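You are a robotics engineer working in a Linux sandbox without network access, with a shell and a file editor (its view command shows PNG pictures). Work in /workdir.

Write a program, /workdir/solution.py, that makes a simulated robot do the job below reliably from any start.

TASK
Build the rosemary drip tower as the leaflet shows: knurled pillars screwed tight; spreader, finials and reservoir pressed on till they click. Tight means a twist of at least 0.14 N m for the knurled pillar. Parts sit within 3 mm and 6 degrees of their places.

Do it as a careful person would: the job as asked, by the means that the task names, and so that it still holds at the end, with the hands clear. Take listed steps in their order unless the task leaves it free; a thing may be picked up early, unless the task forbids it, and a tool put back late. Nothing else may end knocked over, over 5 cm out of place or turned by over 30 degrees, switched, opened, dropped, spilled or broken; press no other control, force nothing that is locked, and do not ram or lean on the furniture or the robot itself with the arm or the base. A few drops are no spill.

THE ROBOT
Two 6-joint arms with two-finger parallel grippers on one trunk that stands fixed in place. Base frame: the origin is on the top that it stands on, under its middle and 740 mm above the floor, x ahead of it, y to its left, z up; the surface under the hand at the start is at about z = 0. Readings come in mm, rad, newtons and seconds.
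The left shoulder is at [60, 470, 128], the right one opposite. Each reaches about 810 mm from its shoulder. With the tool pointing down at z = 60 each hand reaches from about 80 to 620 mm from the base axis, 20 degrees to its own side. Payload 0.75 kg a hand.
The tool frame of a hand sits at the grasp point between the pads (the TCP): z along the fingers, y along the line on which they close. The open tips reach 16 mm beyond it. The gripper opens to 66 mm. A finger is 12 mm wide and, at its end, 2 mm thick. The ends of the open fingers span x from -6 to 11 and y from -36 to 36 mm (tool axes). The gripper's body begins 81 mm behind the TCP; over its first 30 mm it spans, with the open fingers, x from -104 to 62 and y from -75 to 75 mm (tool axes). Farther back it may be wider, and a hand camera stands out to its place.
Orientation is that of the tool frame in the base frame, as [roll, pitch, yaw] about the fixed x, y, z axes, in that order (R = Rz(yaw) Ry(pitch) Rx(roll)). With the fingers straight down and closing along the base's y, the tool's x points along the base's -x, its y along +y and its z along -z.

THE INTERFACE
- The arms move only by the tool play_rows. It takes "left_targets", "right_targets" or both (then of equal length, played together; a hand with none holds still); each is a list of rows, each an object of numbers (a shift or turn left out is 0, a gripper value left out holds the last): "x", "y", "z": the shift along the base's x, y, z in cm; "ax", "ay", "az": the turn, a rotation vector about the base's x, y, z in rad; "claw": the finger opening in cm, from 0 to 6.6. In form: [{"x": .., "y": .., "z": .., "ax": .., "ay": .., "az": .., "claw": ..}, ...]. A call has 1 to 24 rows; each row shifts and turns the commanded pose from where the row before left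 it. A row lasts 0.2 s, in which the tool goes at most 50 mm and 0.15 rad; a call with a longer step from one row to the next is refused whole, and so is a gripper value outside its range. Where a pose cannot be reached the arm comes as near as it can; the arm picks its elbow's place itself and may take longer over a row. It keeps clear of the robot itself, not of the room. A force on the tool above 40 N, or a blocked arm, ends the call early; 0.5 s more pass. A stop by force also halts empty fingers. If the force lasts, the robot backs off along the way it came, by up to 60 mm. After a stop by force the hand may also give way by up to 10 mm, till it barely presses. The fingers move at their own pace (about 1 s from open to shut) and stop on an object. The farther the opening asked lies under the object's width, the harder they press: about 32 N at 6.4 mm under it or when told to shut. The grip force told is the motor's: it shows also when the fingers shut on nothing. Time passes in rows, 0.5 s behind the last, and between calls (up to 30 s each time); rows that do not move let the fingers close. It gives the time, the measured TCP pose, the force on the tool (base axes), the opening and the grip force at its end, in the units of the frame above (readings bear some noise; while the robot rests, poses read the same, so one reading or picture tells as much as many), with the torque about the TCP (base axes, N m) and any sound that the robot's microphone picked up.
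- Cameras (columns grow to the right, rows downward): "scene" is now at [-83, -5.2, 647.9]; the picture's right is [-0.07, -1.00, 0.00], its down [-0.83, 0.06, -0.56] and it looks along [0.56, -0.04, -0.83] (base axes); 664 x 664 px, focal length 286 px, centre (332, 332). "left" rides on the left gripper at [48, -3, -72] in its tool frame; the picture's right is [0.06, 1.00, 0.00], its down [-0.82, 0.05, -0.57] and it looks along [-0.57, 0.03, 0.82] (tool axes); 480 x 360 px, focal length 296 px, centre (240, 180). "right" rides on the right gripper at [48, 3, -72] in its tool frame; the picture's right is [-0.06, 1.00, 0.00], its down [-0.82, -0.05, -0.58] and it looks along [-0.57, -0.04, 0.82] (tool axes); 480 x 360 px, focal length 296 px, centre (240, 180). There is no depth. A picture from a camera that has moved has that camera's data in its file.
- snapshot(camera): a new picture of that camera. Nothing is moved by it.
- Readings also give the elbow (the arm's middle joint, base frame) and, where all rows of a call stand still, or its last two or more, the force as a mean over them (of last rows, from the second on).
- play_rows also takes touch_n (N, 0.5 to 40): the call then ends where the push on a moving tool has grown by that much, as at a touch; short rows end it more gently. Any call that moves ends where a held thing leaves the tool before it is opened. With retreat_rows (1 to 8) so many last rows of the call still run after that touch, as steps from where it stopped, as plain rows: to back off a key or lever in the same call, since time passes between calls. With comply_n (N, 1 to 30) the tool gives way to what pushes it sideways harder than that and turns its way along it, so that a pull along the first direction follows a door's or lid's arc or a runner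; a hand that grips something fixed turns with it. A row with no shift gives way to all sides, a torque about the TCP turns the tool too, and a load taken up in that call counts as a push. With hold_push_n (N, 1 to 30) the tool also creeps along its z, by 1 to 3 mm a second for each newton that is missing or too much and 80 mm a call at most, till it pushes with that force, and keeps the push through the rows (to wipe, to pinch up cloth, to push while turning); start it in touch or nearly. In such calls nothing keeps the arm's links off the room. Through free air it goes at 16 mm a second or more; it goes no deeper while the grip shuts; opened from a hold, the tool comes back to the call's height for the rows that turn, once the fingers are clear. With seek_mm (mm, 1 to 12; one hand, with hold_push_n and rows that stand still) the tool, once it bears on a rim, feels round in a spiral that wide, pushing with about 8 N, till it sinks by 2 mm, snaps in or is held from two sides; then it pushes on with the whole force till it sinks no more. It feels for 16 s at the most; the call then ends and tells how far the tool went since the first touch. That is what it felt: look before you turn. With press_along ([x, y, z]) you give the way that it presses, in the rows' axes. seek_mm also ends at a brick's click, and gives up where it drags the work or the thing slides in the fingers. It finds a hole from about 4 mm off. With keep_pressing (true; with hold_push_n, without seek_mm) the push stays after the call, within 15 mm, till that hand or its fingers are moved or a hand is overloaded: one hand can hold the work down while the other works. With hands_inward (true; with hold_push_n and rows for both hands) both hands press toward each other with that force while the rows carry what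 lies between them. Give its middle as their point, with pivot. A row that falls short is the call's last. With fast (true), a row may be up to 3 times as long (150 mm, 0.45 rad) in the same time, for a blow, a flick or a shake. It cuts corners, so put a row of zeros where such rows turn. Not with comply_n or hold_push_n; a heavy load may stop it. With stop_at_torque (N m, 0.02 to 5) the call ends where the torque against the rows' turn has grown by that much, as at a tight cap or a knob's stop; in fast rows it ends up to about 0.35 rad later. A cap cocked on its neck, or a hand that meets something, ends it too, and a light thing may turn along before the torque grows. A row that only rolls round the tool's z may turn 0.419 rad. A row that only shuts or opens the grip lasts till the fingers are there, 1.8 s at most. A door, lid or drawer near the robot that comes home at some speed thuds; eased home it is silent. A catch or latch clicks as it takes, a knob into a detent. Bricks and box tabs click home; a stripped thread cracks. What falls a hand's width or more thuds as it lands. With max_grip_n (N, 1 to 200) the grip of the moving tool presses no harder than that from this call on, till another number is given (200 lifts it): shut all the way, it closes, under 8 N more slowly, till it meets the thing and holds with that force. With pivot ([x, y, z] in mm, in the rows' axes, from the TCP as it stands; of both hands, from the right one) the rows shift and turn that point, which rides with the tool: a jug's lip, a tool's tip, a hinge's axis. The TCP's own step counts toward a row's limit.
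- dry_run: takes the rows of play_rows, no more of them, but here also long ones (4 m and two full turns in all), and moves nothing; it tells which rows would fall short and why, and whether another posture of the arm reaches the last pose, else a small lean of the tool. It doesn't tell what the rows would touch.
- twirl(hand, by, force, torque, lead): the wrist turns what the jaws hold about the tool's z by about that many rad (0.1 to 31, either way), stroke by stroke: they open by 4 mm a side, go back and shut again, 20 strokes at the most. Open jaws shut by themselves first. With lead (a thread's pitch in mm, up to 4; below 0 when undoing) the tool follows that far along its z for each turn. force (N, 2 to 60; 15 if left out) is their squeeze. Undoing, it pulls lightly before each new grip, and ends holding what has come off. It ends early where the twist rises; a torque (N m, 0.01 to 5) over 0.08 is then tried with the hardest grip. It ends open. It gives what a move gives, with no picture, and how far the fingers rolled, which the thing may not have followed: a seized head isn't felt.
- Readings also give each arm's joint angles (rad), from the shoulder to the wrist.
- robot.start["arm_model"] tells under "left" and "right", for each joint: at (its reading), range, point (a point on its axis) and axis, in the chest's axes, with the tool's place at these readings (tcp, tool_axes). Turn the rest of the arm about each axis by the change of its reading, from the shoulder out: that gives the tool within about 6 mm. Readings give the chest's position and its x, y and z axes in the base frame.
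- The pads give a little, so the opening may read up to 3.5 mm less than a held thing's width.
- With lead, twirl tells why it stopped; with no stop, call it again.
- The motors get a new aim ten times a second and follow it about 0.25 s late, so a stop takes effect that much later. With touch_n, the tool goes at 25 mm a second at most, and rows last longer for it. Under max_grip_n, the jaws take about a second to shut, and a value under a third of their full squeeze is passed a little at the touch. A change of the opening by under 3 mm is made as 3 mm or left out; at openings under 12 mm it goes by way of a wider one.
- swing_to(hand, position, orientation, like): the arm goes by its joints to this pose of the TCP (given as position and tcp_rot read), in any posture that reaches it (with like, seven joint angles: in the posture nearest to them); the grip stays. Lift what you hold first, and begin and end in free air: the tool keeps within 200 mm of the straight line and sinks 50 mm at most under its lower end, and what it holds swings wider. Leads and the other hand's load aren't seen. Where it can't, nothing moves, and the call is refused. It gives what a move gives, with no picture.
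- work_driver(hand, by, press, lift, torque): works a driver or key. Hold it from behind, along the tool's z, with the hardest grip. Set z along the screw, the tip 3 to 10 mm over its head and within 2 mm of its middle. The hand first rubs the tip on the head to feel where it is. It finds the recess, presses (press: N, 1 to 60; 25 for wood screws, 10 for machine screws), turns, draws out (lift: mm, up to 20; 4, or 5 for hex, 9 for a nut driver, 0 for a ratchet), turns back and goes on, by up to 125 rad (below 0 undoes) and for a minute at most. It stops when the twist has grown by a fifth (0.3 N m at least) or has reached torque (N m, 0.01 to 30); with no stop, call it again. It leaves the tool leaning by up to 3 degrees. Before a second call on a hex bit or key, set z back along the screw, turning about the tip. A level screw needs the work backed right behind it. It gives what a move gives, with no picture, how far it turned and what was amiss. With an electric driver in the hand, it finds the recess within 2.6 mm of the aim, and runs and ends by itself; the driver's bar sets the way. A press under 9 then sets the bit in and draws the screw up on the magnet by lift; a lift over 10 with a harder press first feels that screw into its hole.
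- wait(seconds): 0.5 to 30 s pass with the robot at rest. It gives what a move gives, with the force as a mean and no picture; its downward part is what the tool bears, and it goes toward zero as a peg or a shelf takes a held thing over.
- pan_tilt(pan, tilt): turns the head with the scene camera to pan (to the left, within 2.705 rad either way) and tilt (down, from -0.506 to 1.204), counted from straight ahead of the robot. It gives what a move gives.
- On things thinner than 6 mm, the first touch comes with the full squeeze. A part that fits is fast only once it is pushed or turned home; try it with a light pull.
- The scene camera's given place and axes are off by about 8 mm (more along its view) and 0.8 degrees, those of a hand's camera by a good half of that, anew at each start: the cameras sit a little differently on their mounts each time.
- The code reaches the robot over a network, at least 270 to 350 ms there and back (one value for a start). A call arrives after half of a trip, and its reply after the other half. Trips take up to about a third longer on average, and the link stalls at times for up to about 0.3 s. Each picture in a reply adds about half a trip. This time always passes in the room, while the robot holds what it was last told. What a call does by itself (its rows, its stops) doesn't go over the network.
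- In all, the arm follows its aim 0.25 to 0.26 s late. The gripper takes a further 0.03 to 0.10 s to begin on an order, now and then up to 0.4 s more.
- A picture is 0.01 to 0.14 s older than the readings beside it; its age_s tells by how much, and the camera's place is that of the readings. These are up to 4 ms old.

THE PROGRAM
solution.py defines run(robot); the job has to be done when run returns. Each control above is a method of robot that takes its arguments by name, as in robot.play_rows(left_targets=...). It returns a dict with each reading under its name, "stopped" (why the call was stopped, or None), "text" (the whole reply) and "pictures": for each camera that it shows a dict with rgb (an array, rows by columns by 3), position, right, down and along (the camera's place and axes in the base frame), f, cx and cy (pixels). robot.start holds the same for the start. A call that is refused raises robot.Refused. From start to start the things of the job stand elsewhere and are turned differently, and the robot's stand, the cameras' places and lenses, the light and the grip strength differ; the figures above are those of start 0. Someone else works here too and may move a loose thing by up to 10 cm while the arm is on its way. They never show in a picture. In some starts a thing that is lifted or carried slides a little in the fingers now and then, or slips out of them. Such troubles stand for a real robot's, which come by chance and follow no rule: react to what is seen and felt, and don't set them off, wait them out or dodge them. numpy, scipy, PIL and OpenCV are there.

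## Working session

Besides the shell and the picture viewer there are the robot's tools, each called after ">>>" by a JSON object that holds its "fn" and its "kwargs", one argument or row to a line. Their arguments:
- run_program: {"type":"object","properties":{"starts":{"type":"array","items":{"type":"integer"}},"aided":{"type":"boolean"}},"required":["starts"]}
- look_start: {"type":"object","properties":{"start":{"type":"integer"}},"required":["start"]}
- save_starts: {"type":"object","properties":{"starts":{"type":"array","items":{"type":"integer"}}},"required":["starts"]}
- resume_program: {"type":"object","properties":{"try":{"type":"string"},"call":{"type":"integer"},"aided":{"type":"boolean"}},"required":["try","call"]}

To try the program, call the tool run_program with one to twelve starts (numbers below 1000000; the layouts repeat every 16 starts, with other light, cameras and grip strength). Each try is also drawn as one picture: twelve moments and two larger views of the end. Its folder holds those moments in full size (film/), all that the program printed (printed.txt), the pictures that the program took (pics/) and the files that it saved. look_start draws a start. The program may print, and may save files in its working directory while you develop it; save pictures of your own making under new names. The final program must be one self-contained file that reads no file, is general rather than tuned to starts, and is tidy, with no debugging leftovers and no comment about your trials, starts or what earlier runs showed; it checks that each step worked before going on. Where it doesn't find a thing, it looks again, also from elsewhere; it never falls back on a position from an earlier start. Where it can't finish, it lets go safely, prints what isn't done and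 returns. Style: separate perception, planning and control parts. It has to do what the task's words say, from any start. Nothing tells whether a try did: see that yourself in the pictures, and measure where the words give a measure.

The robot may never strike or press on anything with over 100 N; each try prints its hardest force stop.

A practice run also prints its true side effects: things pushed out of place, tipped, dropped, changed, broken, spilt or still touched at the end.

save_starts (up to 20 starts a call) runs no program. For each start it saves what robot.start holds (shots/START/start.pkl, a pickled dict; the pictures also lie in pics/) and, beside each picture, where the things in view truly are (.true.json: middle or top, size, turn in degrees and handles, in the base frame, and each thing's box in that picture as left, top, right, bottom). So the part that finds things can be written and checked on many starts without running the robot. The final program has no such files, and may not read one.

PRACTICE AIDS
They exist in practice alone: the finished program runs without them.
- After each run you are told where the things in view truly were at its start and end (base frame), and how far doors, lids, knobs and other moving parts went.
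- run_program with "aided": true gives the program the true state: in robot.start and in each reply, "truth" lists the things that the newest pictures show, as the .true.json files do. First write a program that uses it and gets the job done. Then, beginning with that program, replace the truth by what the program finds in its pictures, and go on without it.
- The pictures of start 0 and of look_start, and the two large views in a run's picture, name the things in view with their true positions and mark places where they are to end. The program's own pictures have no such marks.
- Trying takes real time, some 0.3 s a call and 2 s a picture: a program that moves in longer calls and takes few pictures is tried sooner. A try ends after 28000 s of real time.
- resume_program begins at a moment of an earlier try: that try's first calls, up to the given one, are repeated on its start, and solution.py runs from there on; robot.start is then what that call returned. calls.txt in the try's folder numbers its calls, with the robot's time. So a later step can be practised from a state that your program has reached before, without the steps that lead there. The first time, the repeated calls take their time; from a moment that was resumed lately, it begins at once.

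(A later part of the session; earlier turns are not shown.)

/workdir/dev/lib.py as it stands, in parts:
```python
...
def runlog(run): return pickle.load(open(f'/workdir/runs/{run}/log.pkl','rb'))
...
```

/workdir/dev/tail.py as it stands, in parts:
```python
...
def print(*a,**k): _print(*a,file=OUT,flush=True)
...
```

```bash
cd /workdir && cat > dev/s1.py <<'EOF'
import pickle,glob,numpy as np,sys
exec(open('/workdir/dev/lib.py').read())
R=[]
for d in sorted(glob.glob('/workdir/runs/0[2-4]*_start*/log.pkl')):
    run=d.split('/')[-2]
    try: LOG,_=runlog(run)
    except Exception as e: continue
    last=None
    for n,name,kw,o in LOG:
        T={t['name']:t for t in (o.get('truth') or [])}
        if all(k in T for k in ('tower base','drip saucer','beaker')) and abs(T['beaker']['centre'][2]-51)<1.5 and abs(T['drip saucer']['centre'][2]-27)<1.5:
            b,s,k=(np.array(T[x]['centre'][:2]) for x in ('tower base','drip saucer','beaker'))
            last=(s-b,k-s,k-b)
            R.append((run,n,*[np.linalg.norm(v) for v in last]))
import collections
runs=collections.OrderedDict()
for r in R: runs[r[0]]=r
A=np.array([r[2:] for r in runs.values()]); print(len(A))
for i,nm in enumerate(('saucer-base','beaker-saucer','beaker-base')):
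    print(nm,collections.Counter(np.round(A[:,i],1)).most_common(), 'rms',np.sqrt((A[:,i]**2).mean()-1/3))
EOF
timeout 550 python3 dev/s1.py
```

```text
75
saucer-base [(np.float64(1.0), 49), (np.float64(1.4), 18), (np.float64(0.0), 5), (np.float64(2.2), 2), (np.float64(2.0), 1)] rms 0.993310961716756
beaker-saucer [(np.float64(1.0), 44), (np.float64(1.4), 21), (np.float64(0.0), 10)] rms 0.901849950564579
beaker-base [(np.float64(1.0), 19), (np.float64(1.4), 19), (np.float64(2.2), 18), (np.float64(2.0), 12), (np.float64(0.0), 5), (np.float64(2.8), 2)] rms 1.5748015748023623
```

>>> {"fn": "run_program", "kwargs": {
  "starts": [88,89,90,91,104,107]
}}

```text
start 88: the program ran to its end; ended at 2118 s after 1372 calls; force stops 1, the hardest at 40 N; side effects: none; picture: runs/052_start88/film.png
truly, at the start (base frame, mm): tower base middle [240.0, -60.0, 17.0], turned -90.0 degrees; drip saucer middle [531.0, -388.0, 7.0], turned -171.0 degrees; beaker middle [34.0, -333.0, 26.0], turned 22.0 degrees; plain pillar middle [370.0, 105.0, 58.0], turned -90.0 degrees; plain pillar middle [295.0, 105.0, 58.0], turned -90.0 degrees; dark shelf middle [354.0, -60.0, 16.0], turned -90.0 degrees; pale shelf middle [430.0, -60.0, 16.0], turned -90.0 degrees; herb chamber middle [258.0, -397.0, 31.0], turned -70.0 degrees; stem filter middle [205.0, -318.0, 35.0], turned 171.0 degrees; rosemary basket middle [455.0, 280.0, 19.0], turned -123.0 degrees; drip nozzle middle [424.0, -328.0, 46.0], turned -88.0 degrees; sealing ring middle [132.0, 110.0, 4.0], turned -75.0 degrees; reservoir lid middle [223.0, -224.0, 8.0], turned 114.0 degrees; vent stopper middle [426.0, -388.0, 41.0], turned -88.0 degrees; knurled pillar middle [370.0, 245.0, 63.0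], turned -90.0 degrees; finial middle [462.0, 189.0, 11.0], turned -15.0 degrees
truly, at the end (base frame, mm): tower base middle [240.0, -61.0, 17.0], turned -90.0 degrees; drip saucer middle [240.0, -62.0, 27.0], turned -127.0 degrees; beaker middle [240.0, -63.0, 51.0], turned -22.0 degrees; plain pillar middle [240.0, -129.0, 166.0], turned -121.0 degrees; plain pillar middle [240.0, 7.0, 166.0], turned -105.0 degrees; dark shelf middle [241.0, -61.0, 112.0], turned -90.0 degrees; pale shelf middle [240.0, -60.0, 202.0], turned -90.0 degrees; herb chamber middle [240.0, -61.0, 115.0], turned 5.0 degrees; rosemary basket middle [240.0, -61.0, 139.0], turned 175.0 degrees; drip nozzle middle [239.0, -61.0, 212.0], turned -43.0 degrees; sealing ring middle [239.0, -61.0, 220.0], turned -84.0 degrees; reservoir lid middle [239.0, -61.0, 280.0], turned 137.0 degrees; vent stopper middle [239.0, -62.0, 288.0], turned -44.0 degrees; knurled pillar middle [240.0, -129.0, 75.0], turned -135.0 degrees; finial middle [240.0, -129.0, 217.0], turned -16.0 degrees; knurled pillar middle [240.0, 7.0, 75.0], turned -133.0 degrees
The tower is built.

start 89: the program ran to its end; ended at 2223 s after 1419 calls; force stops 1, the hardest at 40 N; side effects: none; picture: runs/052_start89/film.png
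truly, at the start (base frame, mm): tower base middle [292.0, 5.0, 17.0], turned -87.0 degrees; drip saucer middle [190.0, -256.0, 7.0], turned 131.0 degrees; beaker middle [109.0, -41.0, 26.0], turned 123.0 degrees; plain pillar middle [419.0, 159.0, 58.0], turned -89.0 degrees; plain pillar middle [344.0, 158.0, 58.0], turned -89.0 degrees; dark shelf middle [404.0, -10.0, 16.0], turned -90.0 degrees; pale shelf middle [480.0, -10.0, 16.0], turned -90.0 degrees; herb chamber middle [513.0, -264.0, 31.0], turned -89.0 degrees; stem filter middle [598.0, -270.0, 35.0], turned -26.0 degrees; rosemary basket middle [247.0, 197.0, 27.0], turned 17.0 degrees; drip nozzle middle [446.0, -259.0, 46.0], turned -93.0 degrees; sealing ring middle [105.0, 199.0, 4.0], turned 34.0 degrees; reservoir lid middle [332.0, -298.0, 8.0], turned -43.0 degrees; vent stopper middle [443.0, -319.0, 41.0], turned -93.0 degrees; knurled pillar middle [416.0, 299.0, 63.0], turned -89.0 degrees; finial middle [487.0, 152.0, 11.0], turned 117.0 degrees
truly, at the end (base frame, mm): tower base middle [291.0, 5.0, 17.0], turned -87.0 degrees; drip saucer middle [291.0, 4.0, 27.0], turned 132.0 degrees; beaker middle [290.0, 3.0, 51.0], turned 78.0 degrees; plain pillar middle [288.0, 72.0, 166.0], turned -103.0 degrees; plain pillar middle [296.0, -64.0, 166.0], turned -119.0 degrees; dark shelf middle [292.0, 4.0, 112.0], turned -87.0 degrees; pale shelf middle [291.0, 5.0, 202.0], turned -87.0 degrees; herb chamber middle [292.0, 4.0, 115.0], turned -13.0 degrees; rosemary basket middle [291.0, 4.0, 139.0], turned 3.0 degrees; drip nozzle middle [291.0, 6.0, 212.0], turned -62.0 degrees; sealing ring middle [291.0, 6.0, 220.0], turned 25.0 degrees; reservoir lid middle [290.0, 5.0, 280.0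], turned 20.0 degrees; vent stopper middle [290.0, 5.0, 288.0], turned -45.0 degrees; knurled pillar middle [295.0, -63.0, 75.0], turned -128.0 degrees; finial middle [288.0, 72.0, 217.0], turned 72.0 degrees; knurled pillar middle [288.0, 73.0, 75.0], turned -119.0 degrees
Trying again: row 17 (row 17: the arm is stretched; short by 11.0 mm and 0.017 rad).
The tower is built.

start 90: the program ran to its end; ended at 2155 s after 1377 calls; force stops 0; side effects: none; picture: runs/052_start90/film.png
truly, at the start (base frame, mm): tower base middle [227.0, -2.0, 17.0], turned -68.0 degrees; drip saucer middle [90.0, -139.0, 7.0], turned 176.0 degrees; beaker middle [298.0, -195.0, 26.0], turned -170.0 degrees; plain pillar middle [420.0, 155.0, 58.0], turned -90.0 degrees; plain pillar middle [345.0, 155.0, 58.0], turned -90.0 degrees; dark shelf middle [384.0, 20.0, 16.0], turned -88.0 degrees; pale shelf middle [460.0, 23.0, 16.0], turned -88.0 degrees; herb chamber middle [291.0, -476.0, 31.0], turned 141.0 degrees; stem filter middle [193.0, -326.0, 35.0], turned 163.0 degrees; rosemary basket middle [159.0, 204.0, 19.0], turned -39.0 degrees; drip nozzle middle [406.0, -254.0, 46.0], turned -84.0 degrees; sealing ring middle [513.0, 287.0, 4.0], turned 41.0 degrees; reservoir lid middle [551.0, -433.0, 8.0], turned 17.0 degrees; vent stopper middle [411.0, -314.0, 41.0], turned -84.0 degrees; knurled pillar middle [420.0, 295.0, 63.0], turned -90.0 degrees; finial middle [279.0, 265.0, 19.0], turned 8.0 degrees
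truly, at the end (base frame, mm): tower base middle [226.0, -5.0, 17.0], turned -69.0 degrees; drip saucer middle [226.0, -6.0, 27.0], turned 160.0 degrees; beaker middle [225.0, -6.0, 51.0], turned -173.0 degrees; plain pillar middle [202.0, 58.0, 166.0], turned -120.0 degrees; plain pillar middle [250.0, -69.0, 166.0], turned -105.0 degrees; dark shelf middle [225.0, -6.0, 112.0], turned -69.0 degrees; pale shelf middle [225.0, -5.0, 202.0], turned -70.0 degrees; herb chamber middle [225.0, -6.0, 115.0], turned -114.0 degrees; stem filter middle [225.0, -6.0, 132.0], turned -167.0 degrees; rosemary basket middle [225.0, -5.0, 139.0], turned -38.0 degrees; drip nozzle middle [226.0, -4.0, 212.0], turned -40.0 degrees; sealing ring middle [225.0, -4.0, 220.0], turned -4.0 degrees; reservoir lid middle [226.0, -5.0, 280.0], turned 106.0 degrees; vent stopper middle [225.0, -6.0, 288.0], turned -9.0 degrees; knurled pillar middle [250.0, -69.0, 75.0], turned -136.0 degrees; finial middle [202.0, 58.0, 217.0], turned -22.0 degrees
Trying again: the beaker is not where it should be.
The tower is built.

start 91: the program ran to its end; ended at 1912 s after 1284 calls; force stops 0; side effects: none; picture: runs/052_start91/film.png
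truly, at the start (base frame, mm): tower base middle [201.0, -7.0, 17.0], turned 6.0 degrees; drip saucer middle [247.0, -205.0, 7.0], turned -35.0 degrees; beaker middle [218.0, -348.0, 26.0], turned 118.0 degrees; plain pillar middle [420.0, 155.0, 58.0], turned -90.0 degrees; plain pillar middle [345.0, 155.0, 58.0], turned -90.0 degrees; dark shelf middle [374.0, 1.0, 16.0], turned -97.0 degrees; pale shelf middle [450.0, -8.0, 16.0], turned -97.0 degrees; herb chamber middle [542.0, -299.0, 31.0], turned 37.0 degrees; stem filter middle [117.0, -146.0, 35.0], turned -105.0 degrees; rosemary basket middle [499.0, 341.0, 19.0], turned -156.0 degrees; drip nozzle middle [445.0, -254.0, 46.0], turned -85.0 degrees; sealing ring middle [119.0, 160.0, 4.0], turned -36.0 degrees; reservoir lid middle [329.0, -394.0, 8.0], turned -178.0 degrees; vent stopper middle [450.0, -314.0, 41.0], turned -85.0 degrees; knurled pillar middle [420.0, 295.0, 63.0], turned -90.0 degrees; finial middle [212.0, 358.0, 11.0], turned 75.0 degrees
truly, at the end (base frame, mm): tower base middle [200.0, -7.0, 17.0], turned 5.0 degrees; drip saucer middle [199.0, -8.0, 27.0], turned -7.0 degrees; beaker middle [198.0, -8.0, 51.0], turned 162.0 degrees; plain pillar middle [268.0, -1.0, 166.0], turned -105.0 degrees; plain pillar middle [133.0, -13.0, 166.0], turned -165.0 degrees; dark shelf middle [199.0, -7.0, 112.0], turned 5.0 degrees; pale shelf middle [201.0, -7.0, 202.0], turned -175.0 degrees; herb chamber middle [199.0, -8.0, 115.0], turned 21.0 degrees; stem filter middle [200.0, -8.0, 132.0], turned -105.0 degrees; rosemary basket middle [199.0, -8.0, 139.0], turned 161.0 degrees; drip nozzle middle [201.0, -7.0, 212.0], turned -40.0 degrees; sealing ring middle [201.0, -7.0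, 220.0], turned -38.0 degrees; reservoir lid middle [200.0, -7.0, 280.0], turned -74.0 degrees; vent stopper middle [199.0, -7.0, 288.0], turned -26.0 degrees; knurled pillar middle [268.0, -1.0, 75.0], turned -135.0 degrees; finial middle [268.0, -1.0, 217.0], turned 165.0 degrees
The tower is built.

start 104: the program ran to its end; ended at 1897 s after 1314 calls; force stops 1, the hardest at 40 N; side effects: none; picture: runs/052_start104/film.png
truly, at the start (base frame, mm): tower base middle [240.0, -60.0, 17.0], turned -90.0 degrees; drip saucer middle [531.0, -388.0, 7.0], turned -171.0 degrees; beaker middle [34.0, -333.0, 26.0], turned 22.0 degrees; plain pillar middle [370.0, 105.0, 58.0], turned -90.0 degrees; plain pillar middle [295.0, 105.0, 58.0], turned -90.0 degrees; dark shelf middle [354.0, -60.0, 16.0], turned -90.0 degrees; pale shelf middle [430.0, -60.0, 16.0], turned -90.0 degrees; herb chamber middle [258.0, -397.0, 31.0], turned -70.0 degrees; stem filter middle [205.0, -318.0, 35.0], turned 171.0 degrees; rosemary basket middle [455.0, 280.0, 19.0], turned -123.0 degrees; drip nozzle middle [424.0, -328.0, 46.0], turned -88.0 degrees; sealing ring middle [132.0, 110.0, 4.0], turned -75.0 degrees; reservoir lid middle [223.0, -224.0, 8.0], turned 114.0 degrees; vent stopper middle [426.0, -388.0, 41.0], turned -88.0 degrees; knurled pillar middle [370.0, 245.0, 63.0], turned -90.0 degrees; finial middle [462.0, 189.0, 11.0], turned -15.0 degrees
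truly, at the end (base frame, mm): tower base middle [239.0, -60.0, 17.0], turned -90.0 degrees; drip saucer middle [239.0, -61.0, 27.0], turned -109.0 degrees; beaker middle [239.0, -62.0, 51.0], turned -23.0 degrees; plain pillar middle [240.0, -129.0, 166.0], turned -123.0 degrees; plain pillar middle [239.0, 7.0, 166.0], turned -105.0 degrees; dark shelf middle [239.0, -61.0, 112.0], turned -89.0 degrees; pale shelf middle [239.0, -60.0, 202.0], turned -89.0 degrees; herb chamber middle [238.0, -60.0, 115.0], turned 7.0 degrees; rosemary basket middle [238.0, -60.0, 139.0], turned 159.0 degrees; drip nozzle middle [239.0, -60.0, 212.0], turned -43.0 degrees; sealing ring middle [239.0, -60.0, 220.0], turned -87.0 degrees; reservoir lid middle [239.0, -61.0, 280.0], turned 121.0 degrees; vent stopper middle [239.0, -61.0, 288.0], turned -51.0 degrees; knurled pillar middle [239.0, -128.0, 75.0], turned -133.0 degrees; finial middle [240.0, -129.0, 217.0], turned -9.0 degrees; knurled pillar middle [239.0, 8.0, 75.0], turned -134.0 degrees
Trying again: the finial is not where it should be.
The tower is built.

start 107: the program ran to its end; ended at 2144 s after 1310 calls; force stops 1, the hardest at 41 N; side effects: none; picture: runs/052_start107/film.png
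truly, at the start (base frame, mm): tower base middle [201.0, -7.0, 17.0], turned 6.0 degrees; drip saucer middle [247.0, -205.0, 7.0], turned -35.0 degrees; beaker middle [218.0, -348.0, 26.0], turned 118.0 degrees; plain pillar middle [420.0, 155.0, 58.0], turned -90.0 degrees; plain pillar middle [345.0, 155.0, 58.0], turned -90.0 degrees; dark shelf middle [374.0, 1.0, 16.0], turned -97.0 degrees; pale shelf middle [450.0, -8.0, 16.0], turned -97.0 degrees; herb chamber middle [542.0, -299.0, 31.0], turned 37.0 degrees; stem filter middle [117.0, -146.0, 35.0], turned -105.0 degrees; rosemary basket middle [499.0, 341.0, 19.0], turned -156.0 degrees; drip nozzle middle [445.0, -254.0, 46.0], turned -85.0 degrees; sealing ring middle [119.0, 160.0, 4.0], turned -36.0 degrees; reservoir lid middle [329.0, -394.0, 8.0], turned -178.0 degrees; vent stopper middle [450.0, -314.0, 41.0], turned -85.0 degrees; knurled pillar middle [420.0, 295.0, 63.0], turned -90.0 degrees; finial middle [212.0, 358.0, 11.0], turned 75.0 degrees
truly, at the end (base frame, mm): tower base middle [200.0, -10.0, 17.0], turned 4.0 degrees; drip saucer middle [199.0, -11.0, 27.0], turned -4.0 degrees; beaker middle [199.0, -12.0, 51.0], turned 162.0 degrees; plain pillar middle [267.0, -5.0, 166.0], turned -105.0 degrees; plain pillar middle [132.0, -15.0, 166.0], turned -165.0 degrees; dark shelf middle [199.0, -11.0, 112.0], turned 4.0 degrees; pale shelf middle [200.0, -10.0, 202.0], turned -176.0 degrees; herb chamber middle [199.0, -12.0, 115.0], turned 21.0 degrees; rosemary basket middle [200.0, -11.0, 139.0], turned 146.0 degrees; drip nozzle middle [200.0, -9.0, 212.0], turned -41.0 degrees; sealing ring middle [200.0, -9.0, 220.0], turned -38.0 degrees; reservoir lid middle [199.0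, -10.0, 280.0], turned -118.0 degrees; vent stopper middle [199.0, -10.0, 288.0], turned -24.0 degrees; knurled pillar middle [268.0, -5.0, 75.0], turned -137.0 degrees; finial middle [267.0, -5.0, 217.0], turned -61.0 degrees; knurled pillar middle [132.0, -15.0, 75.0], turned -99.0 degrees
The tower is built.
```

```bash
cd /workdir; cmp solution.py sol_v050.py && cmp solution.py runs/052_start107/solution.py && echo "same as tested"; grep -n -i -E "say\(|# dev|truth|\bopen\(|pickle|imwrite|imread|debug|trial|start [0-9]|run [0-9]|TODO|sleep" solution.py; echo ---; grep -n "print(" solution.py; echo ---; sed -n 1,130p solution.py
```

```text
same as tested
---
2062:                print(f"A view is left out: {trouble}.")
2169:        print(f"The {body.kind} is nowhere to be seen.")
2403:                print(f"Trying again: {mishap}.")
2521:        print(f"The {kinds[-1]} stays {np.linalg.norm(offsets[-1]):.1f} mm off the base's axis.")
2565:                print(f"While standing down: {trouble}.")
2572:            print("The tower is built.")
2576:            print(f"Giving up: {trouble}. Not fitted: {', '.join(missing) or 'nothing'}.")
---
"""Builds the rosemary drip tower.

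Parts of this file: geometry, the kit's shapes, perception, planning, control, the job.
Lengths are in mm, angles in rad, and poses are 4 x 4 matrices in the base frame.
"""
import contextlib
import functools
import itertools
from dataclasses import dataclass

import cv2
import numpy as np
from scipy import ndimage

# ======================================================================================
# Geometry
# ======================================================================================

UP, LEVEL = np.array([0.0, 0.0, 1.0]), np.array([1.0, 1.0, 0.0])
DEG = np.pi / 180


def unit(v):
    return v / np.maximum(np.linalg.norm(v, axis=-1, keepdims=True), 1e-9)


def cross(a, b):
    return a[..., [1, 2, 0]] * b[..., [2, 0, 1]] - a[..., [2, 0, 1]] * b[..., [1, 2, 0]]


def rotation(vector):
    return cv2.Rodrigues(np.array(vector, float))[0]


def rotation_vector(R):
    skew = np.array([R[2, 1] - R[1, 2], R[0, 2] - R[2, 0], R[1, 0] - R[0, 1]]) / 2
    sine, cosine = np.linalg.norm(skew), (np.trace(R) - 1) / 2
    if cosine < -0.99:
        return cv2.Rodrigues(np.array(R))[0].ravel()
    return skew if sine < 1e-9 else skew * np.arctan2(sine, cosine) / sine


def rot_x(a):
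    return rotation([a, 0, 0])


def rot_y(a):
    return rotation([0, a, 0])


def rot_z(a):
    return rotation([0, 0, a])


def turn_between(a, b):
    """The smallest rotation that takes the unit vector a to b."""
    axis = cross(a, b)
    return rotation(unit(axis) * np.arctan2(np.linalg.norm(axis), a @ b))


def pose(position=(0, 0, 0), R=None):
    T = np.eye(4)
    T[:3, 3] = position
    if R is not None:
        T[:3, :3] = R
    return T


def inverse(T):
    return pose(-T[:3, :3].T @ T[:3, 3], T[:3, :3].T)


def apply(T, points):
    return np.asarray(points, float) @ T[:3, :3].T + T[:3, 3]


def shifted(T, shift):
    return pose(T[:3, 3] + shift, T[:3, :3])


def raised(T, height):
    return shifted(T, UP * height)


def nudged(T, step):
    """T shifted by step[:3] and turned about its own origin by step[3:], in the parent's axes."""
    return pose(T[:3, 3] + step[:3], rotation(step[3:]) @ T[:3, :3])


def difference(A, B):
    """The step that nudges B to A."""
    return np.r_[A[:3, 3] - B[:3, 3], rotation_vector(A[:3, :3] @ B[:3, :3].T)]


def tilt_of(T):
    return np.arccos(np.clip(T[2, 2], -1, 1))


def upright(T):
    return pose(T[:3, 3], turn_between(T[:3, 2], UP) @ T[:3, :3])


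def heading_of(v):
    return np.arctan2(v[1], v[0])


def on_table(T):
    return pose(T[:3, 3] * LEVEL, rot_z(heading_of(T[:, 0])))


def flat_distance(a, b):
    return np.hypot(a[0] - b[0], a[1] - b[1])


class Lathe:
    """A solid of revolution about an upright axis.

    Its outline is a closed list of (radius, height) that runs outward along the bottom first.
    """

    CELL = 0.25

    def __init__(self, paint, outline, at=(0, 0), unseen=()):
        self.paint = paint
        self.at = np.array([*at, 0.0])
        self.outline = np.array(outline, float)
        along = unit(np.roll(self.outline, -1, 0) - self.outline)
        self.normals = np.c_[along[:, 1], -along[:, 0]]
        self.rims = [i for i, (r, _) in enumerate(outline) if r > 0 and i not in unseen]
        radius, heights = self.outline[:, 0].max(), self.outline[:, 1]
```

```bash
cd /workdir && grep -n -E "^\s*#|\"\"\"" solution.py | sed -n 1,140p | cut -c1-170 | grep -v "=====" ; ls runs/052_start107/pics | tail -8
```

```text
1:"""Builds the rosemary drip tower.
5:"""
16:# Geometry
56:    """The smallest rotation that takes the unit vector a to b."""
86:    """T shifted by step[:3] and turned about its own origin by step[3:], in the parent's axes."""
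91:    """The step that nudges B to A."""
116:    """A solid of revolution about an upright axis.
119:    """
138:        """The signed distance from the outline on a grid of radius and height."""
161:        """Rows of point, tangent and outward normal (zero on a crease) of the edges that face the eye."""
188:    """A box with round holes (x, y, radius) through it."""
219:    """Keeps those points of an edge between two faces that show as an outline or as a sharp crease."""
228:    """A rigid set of solids."""
243:        """The pose in which it touches the table when it is turned that way, with its middle above the origin."""
247:        """Tells for each point whether the shape, grown by the margin, lies between it and the eye."""
263:# The kit: its shapes and colours
324:# The room that has to be left to some things is more than what shows of them.
328:# The height at which a part stands in its holder before the job.
331:# Parts that are apt to land on their heads.
337:    """A part goes on its host with its foot at a height above the host's.
341:    """
375:# The joints' play adds up toward the top of a stack. After these steps, some parts are brought so near to the base's
376:# axis; they are moved together, held by the first.
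380:# Where a part can be held: its width there, the place along it, and the height that the fingertips reach down to.
387:# More holds, which serve to move a part that has toppled.
391:# The holds and slants (degrees) with which the fingers keep clear of a fitted part's neighbours.
393:# The squeeze, in N, for parts that a full grip would squash.
395:# Where a part can be pressed from above: the fingers' opening, the height at which their tips come to rest,
396:# and the place across the tips (the tool's x) that bears.
400:# Ranges of hue (degrees), saturation and brightness (percent) in a picture balanced on the table's wood.
423:# The arms' kinematics
438:    """The frames after the six joints, for one posture or an array of them."""
458:    """How a point on the hand shifts and turns with each joint."""
464:    """The joint angles, elbow up, that bring the tool to each pose or as near as the arm's length allows."""
483:    """How far each joint is from its nearer limit."""
492:    """Fingers down and the camera looking toward the heading, then the fingers slanted that way."""
497:# Perception: matching a shape to a picture
500:# The outline of a finger as the hand's camera sees it, in the tool frame, y counted from the pad.
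507:    """How like the paint each colour is, from 0 to 255, for 64 levels of red, green and blue."""
523:    """The colour that wood has in a picture; the earlier one counts for more where little wood shows."""
556:        """Where the rays through the pixels meet a level plane."""
576:        """How far each point moves along its normal in the picture when it is nudged about a place."""
583:    """Points along the edges of a shape that a picture should show, with their normals in the picture."""
599:        """The screens are pairs of shape and pose that may stand in front."""
616:        """The offsets of the three likeliest edges along each normal, and how well each suits the paint."""
636:        """The shift in pixels, of the given covariance, that lays the outline best on edges and paint."""
664:    """Where a picture puts a shape. The step from there that it asks for solves: information @ step = pull."""
674:    """Moves the pose T till its outline lies on edges, held toward the start by that one's covariance."""
694:    """Finds a shape near the pose where it is expected with the given covariance, or gives None if it is out of sight."""
711:    """The tool's pose as the picture of its fingers shows it."""
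724:# Perception: one Kalman filter for the arms' errors and the places of all things
729:    """Turns a nudge in the axes R into the nudge, in base axes, of a point that lies an arm's length off."""
741:    """Where a hand and its camera truly are for given joint readings.
745:    """
779:    """A thing whose pose is kept relative to what carries it: the table (None), another body or a hand."""
792:        """The lowest body of the stack that this one is in."""
833:        """Forgets all that was known of a body's pose, and sets it anew."""
841:        """How a point that rides with a body or a hand moves with each entry of the state."""
857:        """Allows for a chance nudge of the body, about the origin and in the axes of the frame."""
871:        """The shutting pads centre a part between them and turn it square to them."""
878:        """Takes in that some points of a body lie in a plane that rides with the other thing."""
883:        """The heights of the flat tops at that point on which a loose part could lie."""
891:        """The heights at which a loose part may stand at that point, in a holder or not."""
905:        """Takes in the evidence that information @ M @ (change of state) = pull."""
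914:        """No match counts for more than the shapes' own accuracy allows."""
924:        """The shapes and poses of the bodies that may hide a part of a ball from the camera."""
935:# Perception: finding things whose place is not known
956:    """The turns of a part that leave it looking the same."""
965:    """The pixels that show neither the fingers nor a known thing in its own paint."""
980:    """How well the pictures agree that the paint is at these heights above each cell of the table."""
999:    """Where blobs of the kind's paint and size lie that the backdrop lacks, the clearest first, each with its heading."""
1015:    """The middle and heading of the box, over the given cell, that the paint fills best."""
1029:    """The poses, with the middle above the origin, in which a round part can lie and a flat one can lean on something."""
1046:    """The pictures that show a place best and from different sides, each with its screens."""
1069:    """Refines a guessed pose with each view in turn and tells how well they all support the result."""
1087:    """The pose of a kind near a spot that the pictures support best; upright counts as likelier, sunken as unlikely."""
1114:    """Whether a sighting is but a shadow or a print, which the backdrop shows nearly as well."""
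1120:    """Whether two things would fill the same room."""
1130:# Perception: keeping the world in step with the pictures
1136:# By how much things may have moved since they were last seen.
1142:# Where the parts stand in their holders.
1147:# Outward and ahead of either shoulder, other people's leaflets stand on the table.
1152:    """Where a held part may be after it slid or swung between the pads."""
1187:        """The first pictures of the open fingers tell how the camera sits on the hand."""
1205:        """Learns from the body's match. It also tries whether the body has moved by as much as each slack."""
1223:        """The kit's parts that may show in a picture, those that look largest first."""
1234:        """Learns from pictures that were taken earlier, and gives each body's mean support in them."""
1252:        """Learns from a fresh picture, and gives the match of the body in focus.
1255:        """
1268:        """The sightings of a kind at places that no known thing takes, the best first."""
1283:        """Keeps pictures with all parts blanked out, to tell later on what is new on the table."""
1292:        """The sighting that the pictures support best: at the body's own pose, or else near a rival pose."""
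1299:        """The body's pose as these pictures alone have it."""
1307:        """Reviews the tower's parts, each of which may have shifted within its play."""
1320:        """Tries the base, with all that stands on it, where it was and at each likely place; tells whether it shows."""
1338:        """The leaflet is the sheet of paper nearest to straight ahead; its lower edge rests on the table."""
1352:        """Puts each holder under those of its parts that have been found."""
1364:        """Adds all parts to the world, the faint ones last; those that no picture shows count as lost."""
1381:        """The pose and covariance of a sighted part, stood on the floor that it is about level with."""
1394:# Planning: free room, routes and grips
1397:# The point between the pads, in the tool frame, that a held part's axis passes through.
1400:# A finger's cross sections: z, least and greatest x, inner and outer y.
1403:# Balls (x, y, z, radius) around the gripper's rail, camera, bracket and motor.
1412:    """Something cannot be done as things stand, or went otherwise than planned."""
1444:    """Tells how near a hand, with what it carries, comes to the things around it while the other arm rests."""
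1459:        """A row for each posture: the gaps to the table, to the wall, to the other arm and to each thing."""
1479:    """Roughly how far the hand's farthest point goes between two postures."""
1485:    """Postures above the given one, above it but drawn in toward the shoulder, and back along the fingers."""
1494:    """Postures that lead to the goal with a margin to all things, which may narrow toward both ends."""
1524:    """A cost for postures near the joints' limits or with a twisted wrist; infinite beyond the limits."""
1530:    """The cost and the pose of the best tool pose that the hand can leave both backward and upward."""
1542:# The angles, in degrees, between the fingers and a part's axis that are tried; more for a part that has toppled.
1548:    """The tool's pose in the frame of the part that it holds, and how wide the fingers open around it."""
1556:    """The tool's pose, in a part's frame, in which the fingertips reach down to the given height."""
1561:    """Where room is short, the fingers can open with less to spare and stay back a little, at a cost."""
1571:    """Whether the shut hand touches the part nowhere but with its pads."""
1578:    """The ways to hold a part, the handiest first: upright, near its middle, with its foot in the camera's view."""
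1591:    """A hand, its grip, and the tool's poses where it takes a part and where it sets it down."""
1603:    """The best way to take a part from the start to the seat in one hand, or None. Shunned picks are left out."""
1622:    """A few places on the table, spread out in front of the robot, where a part has room to stand."""
1634:    """A carry to a free spot from which the part can be taken on to its seat, or None."""
1648:    """The tool's pose in which a place across its fingertips (the tool's x) is at that height above the origin."""
1653:    """The steps by which a part can slide over the table, those into the most room first. One that lies goes endwise."""
1668:    """Where the shut fingertips hover just above a hemmed-in low part, and where they draw it to; or None."""
979_left.json
979_left.png
983_left.json
983_left.png
996_left.json
996_left.png
999_right.json
999_right.png
```

```bash
cd /workdir && python3 - <<'EOF'
import glob,os,cv2,numpy as np
rows=[]
for run in ('051_start84','052_start107','051_start85'):
    fs=sorted(glob.glob(f'runs/{run}/pics/*.png'),key=lambda f:int(os.path.basename(f).split('_')[0]))[-6:]
    ims=[cv2.resize(cv2.rotate(cv2.imread(f),cv2.ROTATE_180),(400,300)) for f in (fs[0],fs[2],fs[4])]
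    for im,f in zip(ims,(fs[0],fs[2],fs[4])): cv2.putText(im,run[4:]+' '+os.path.basename(f),(4,16),0,0.5,(0,255,255),1)
    rows.append(np.hstack(ims))
cv2.imwrite('/tmp/final_views.jpg',np.vstack(rows))
EOF
grep -c "" runs/05[012]_start*/printed.txt | tr '\n' ' '; grep -h -c "left the tool" runs/05[012]_start*/printed.txt | tr '\n' ' '; echo; grep -l "is not where it should be" runs/05[012]_start*/printed.txt | wc -l
```

```text
runs/050_start76/printed.txt:2 runs/050_start77/printed.txt:2 runs/050_start78/printed.txt:4 runs/050_start79/printed.txt:2 runs/050_start80/printed.txt:2 runs/050_start81/printed.txt:2 runs/051_start82/printed.txt:4 runs/051_start83/printed.txt:1 runs/051_start84/printed.txt:2 runs/051_start85/printed.txt:9 runs/051_start86/printed.txt:1 runs/051_start87/printed.txt:4 runs/052_start104/printed.txt:2 runs/052_start107/printed.txt:1 runs/052_start88/printed.txt:1 runs/052_start89/printed.txt:2 runs/052_start90/printed.txt:2 runs/052_start91/printed.txt:1 0 0 0 0 0 0 0 0 0 2 0 0 0 0 0 0 0 0 
7
```

View /tmp/final_views.jpg

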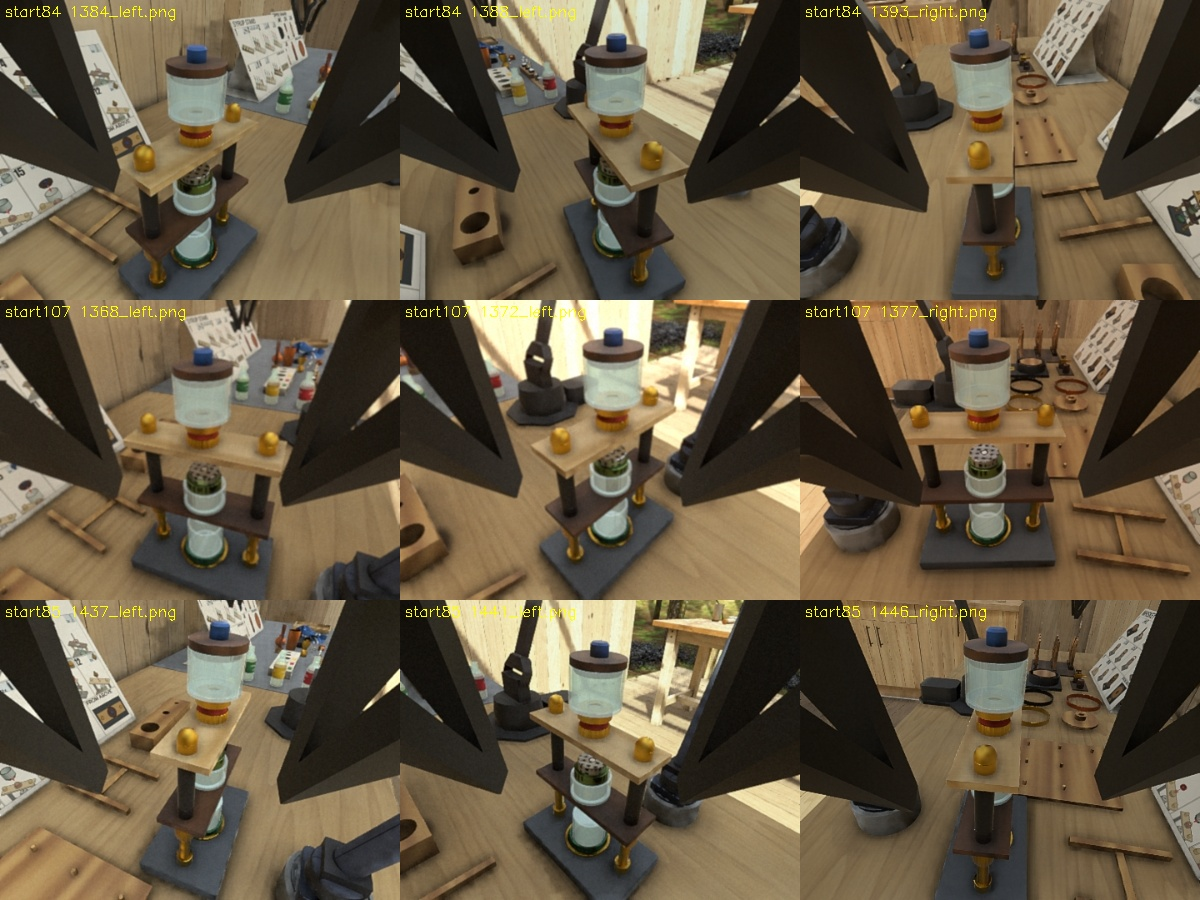

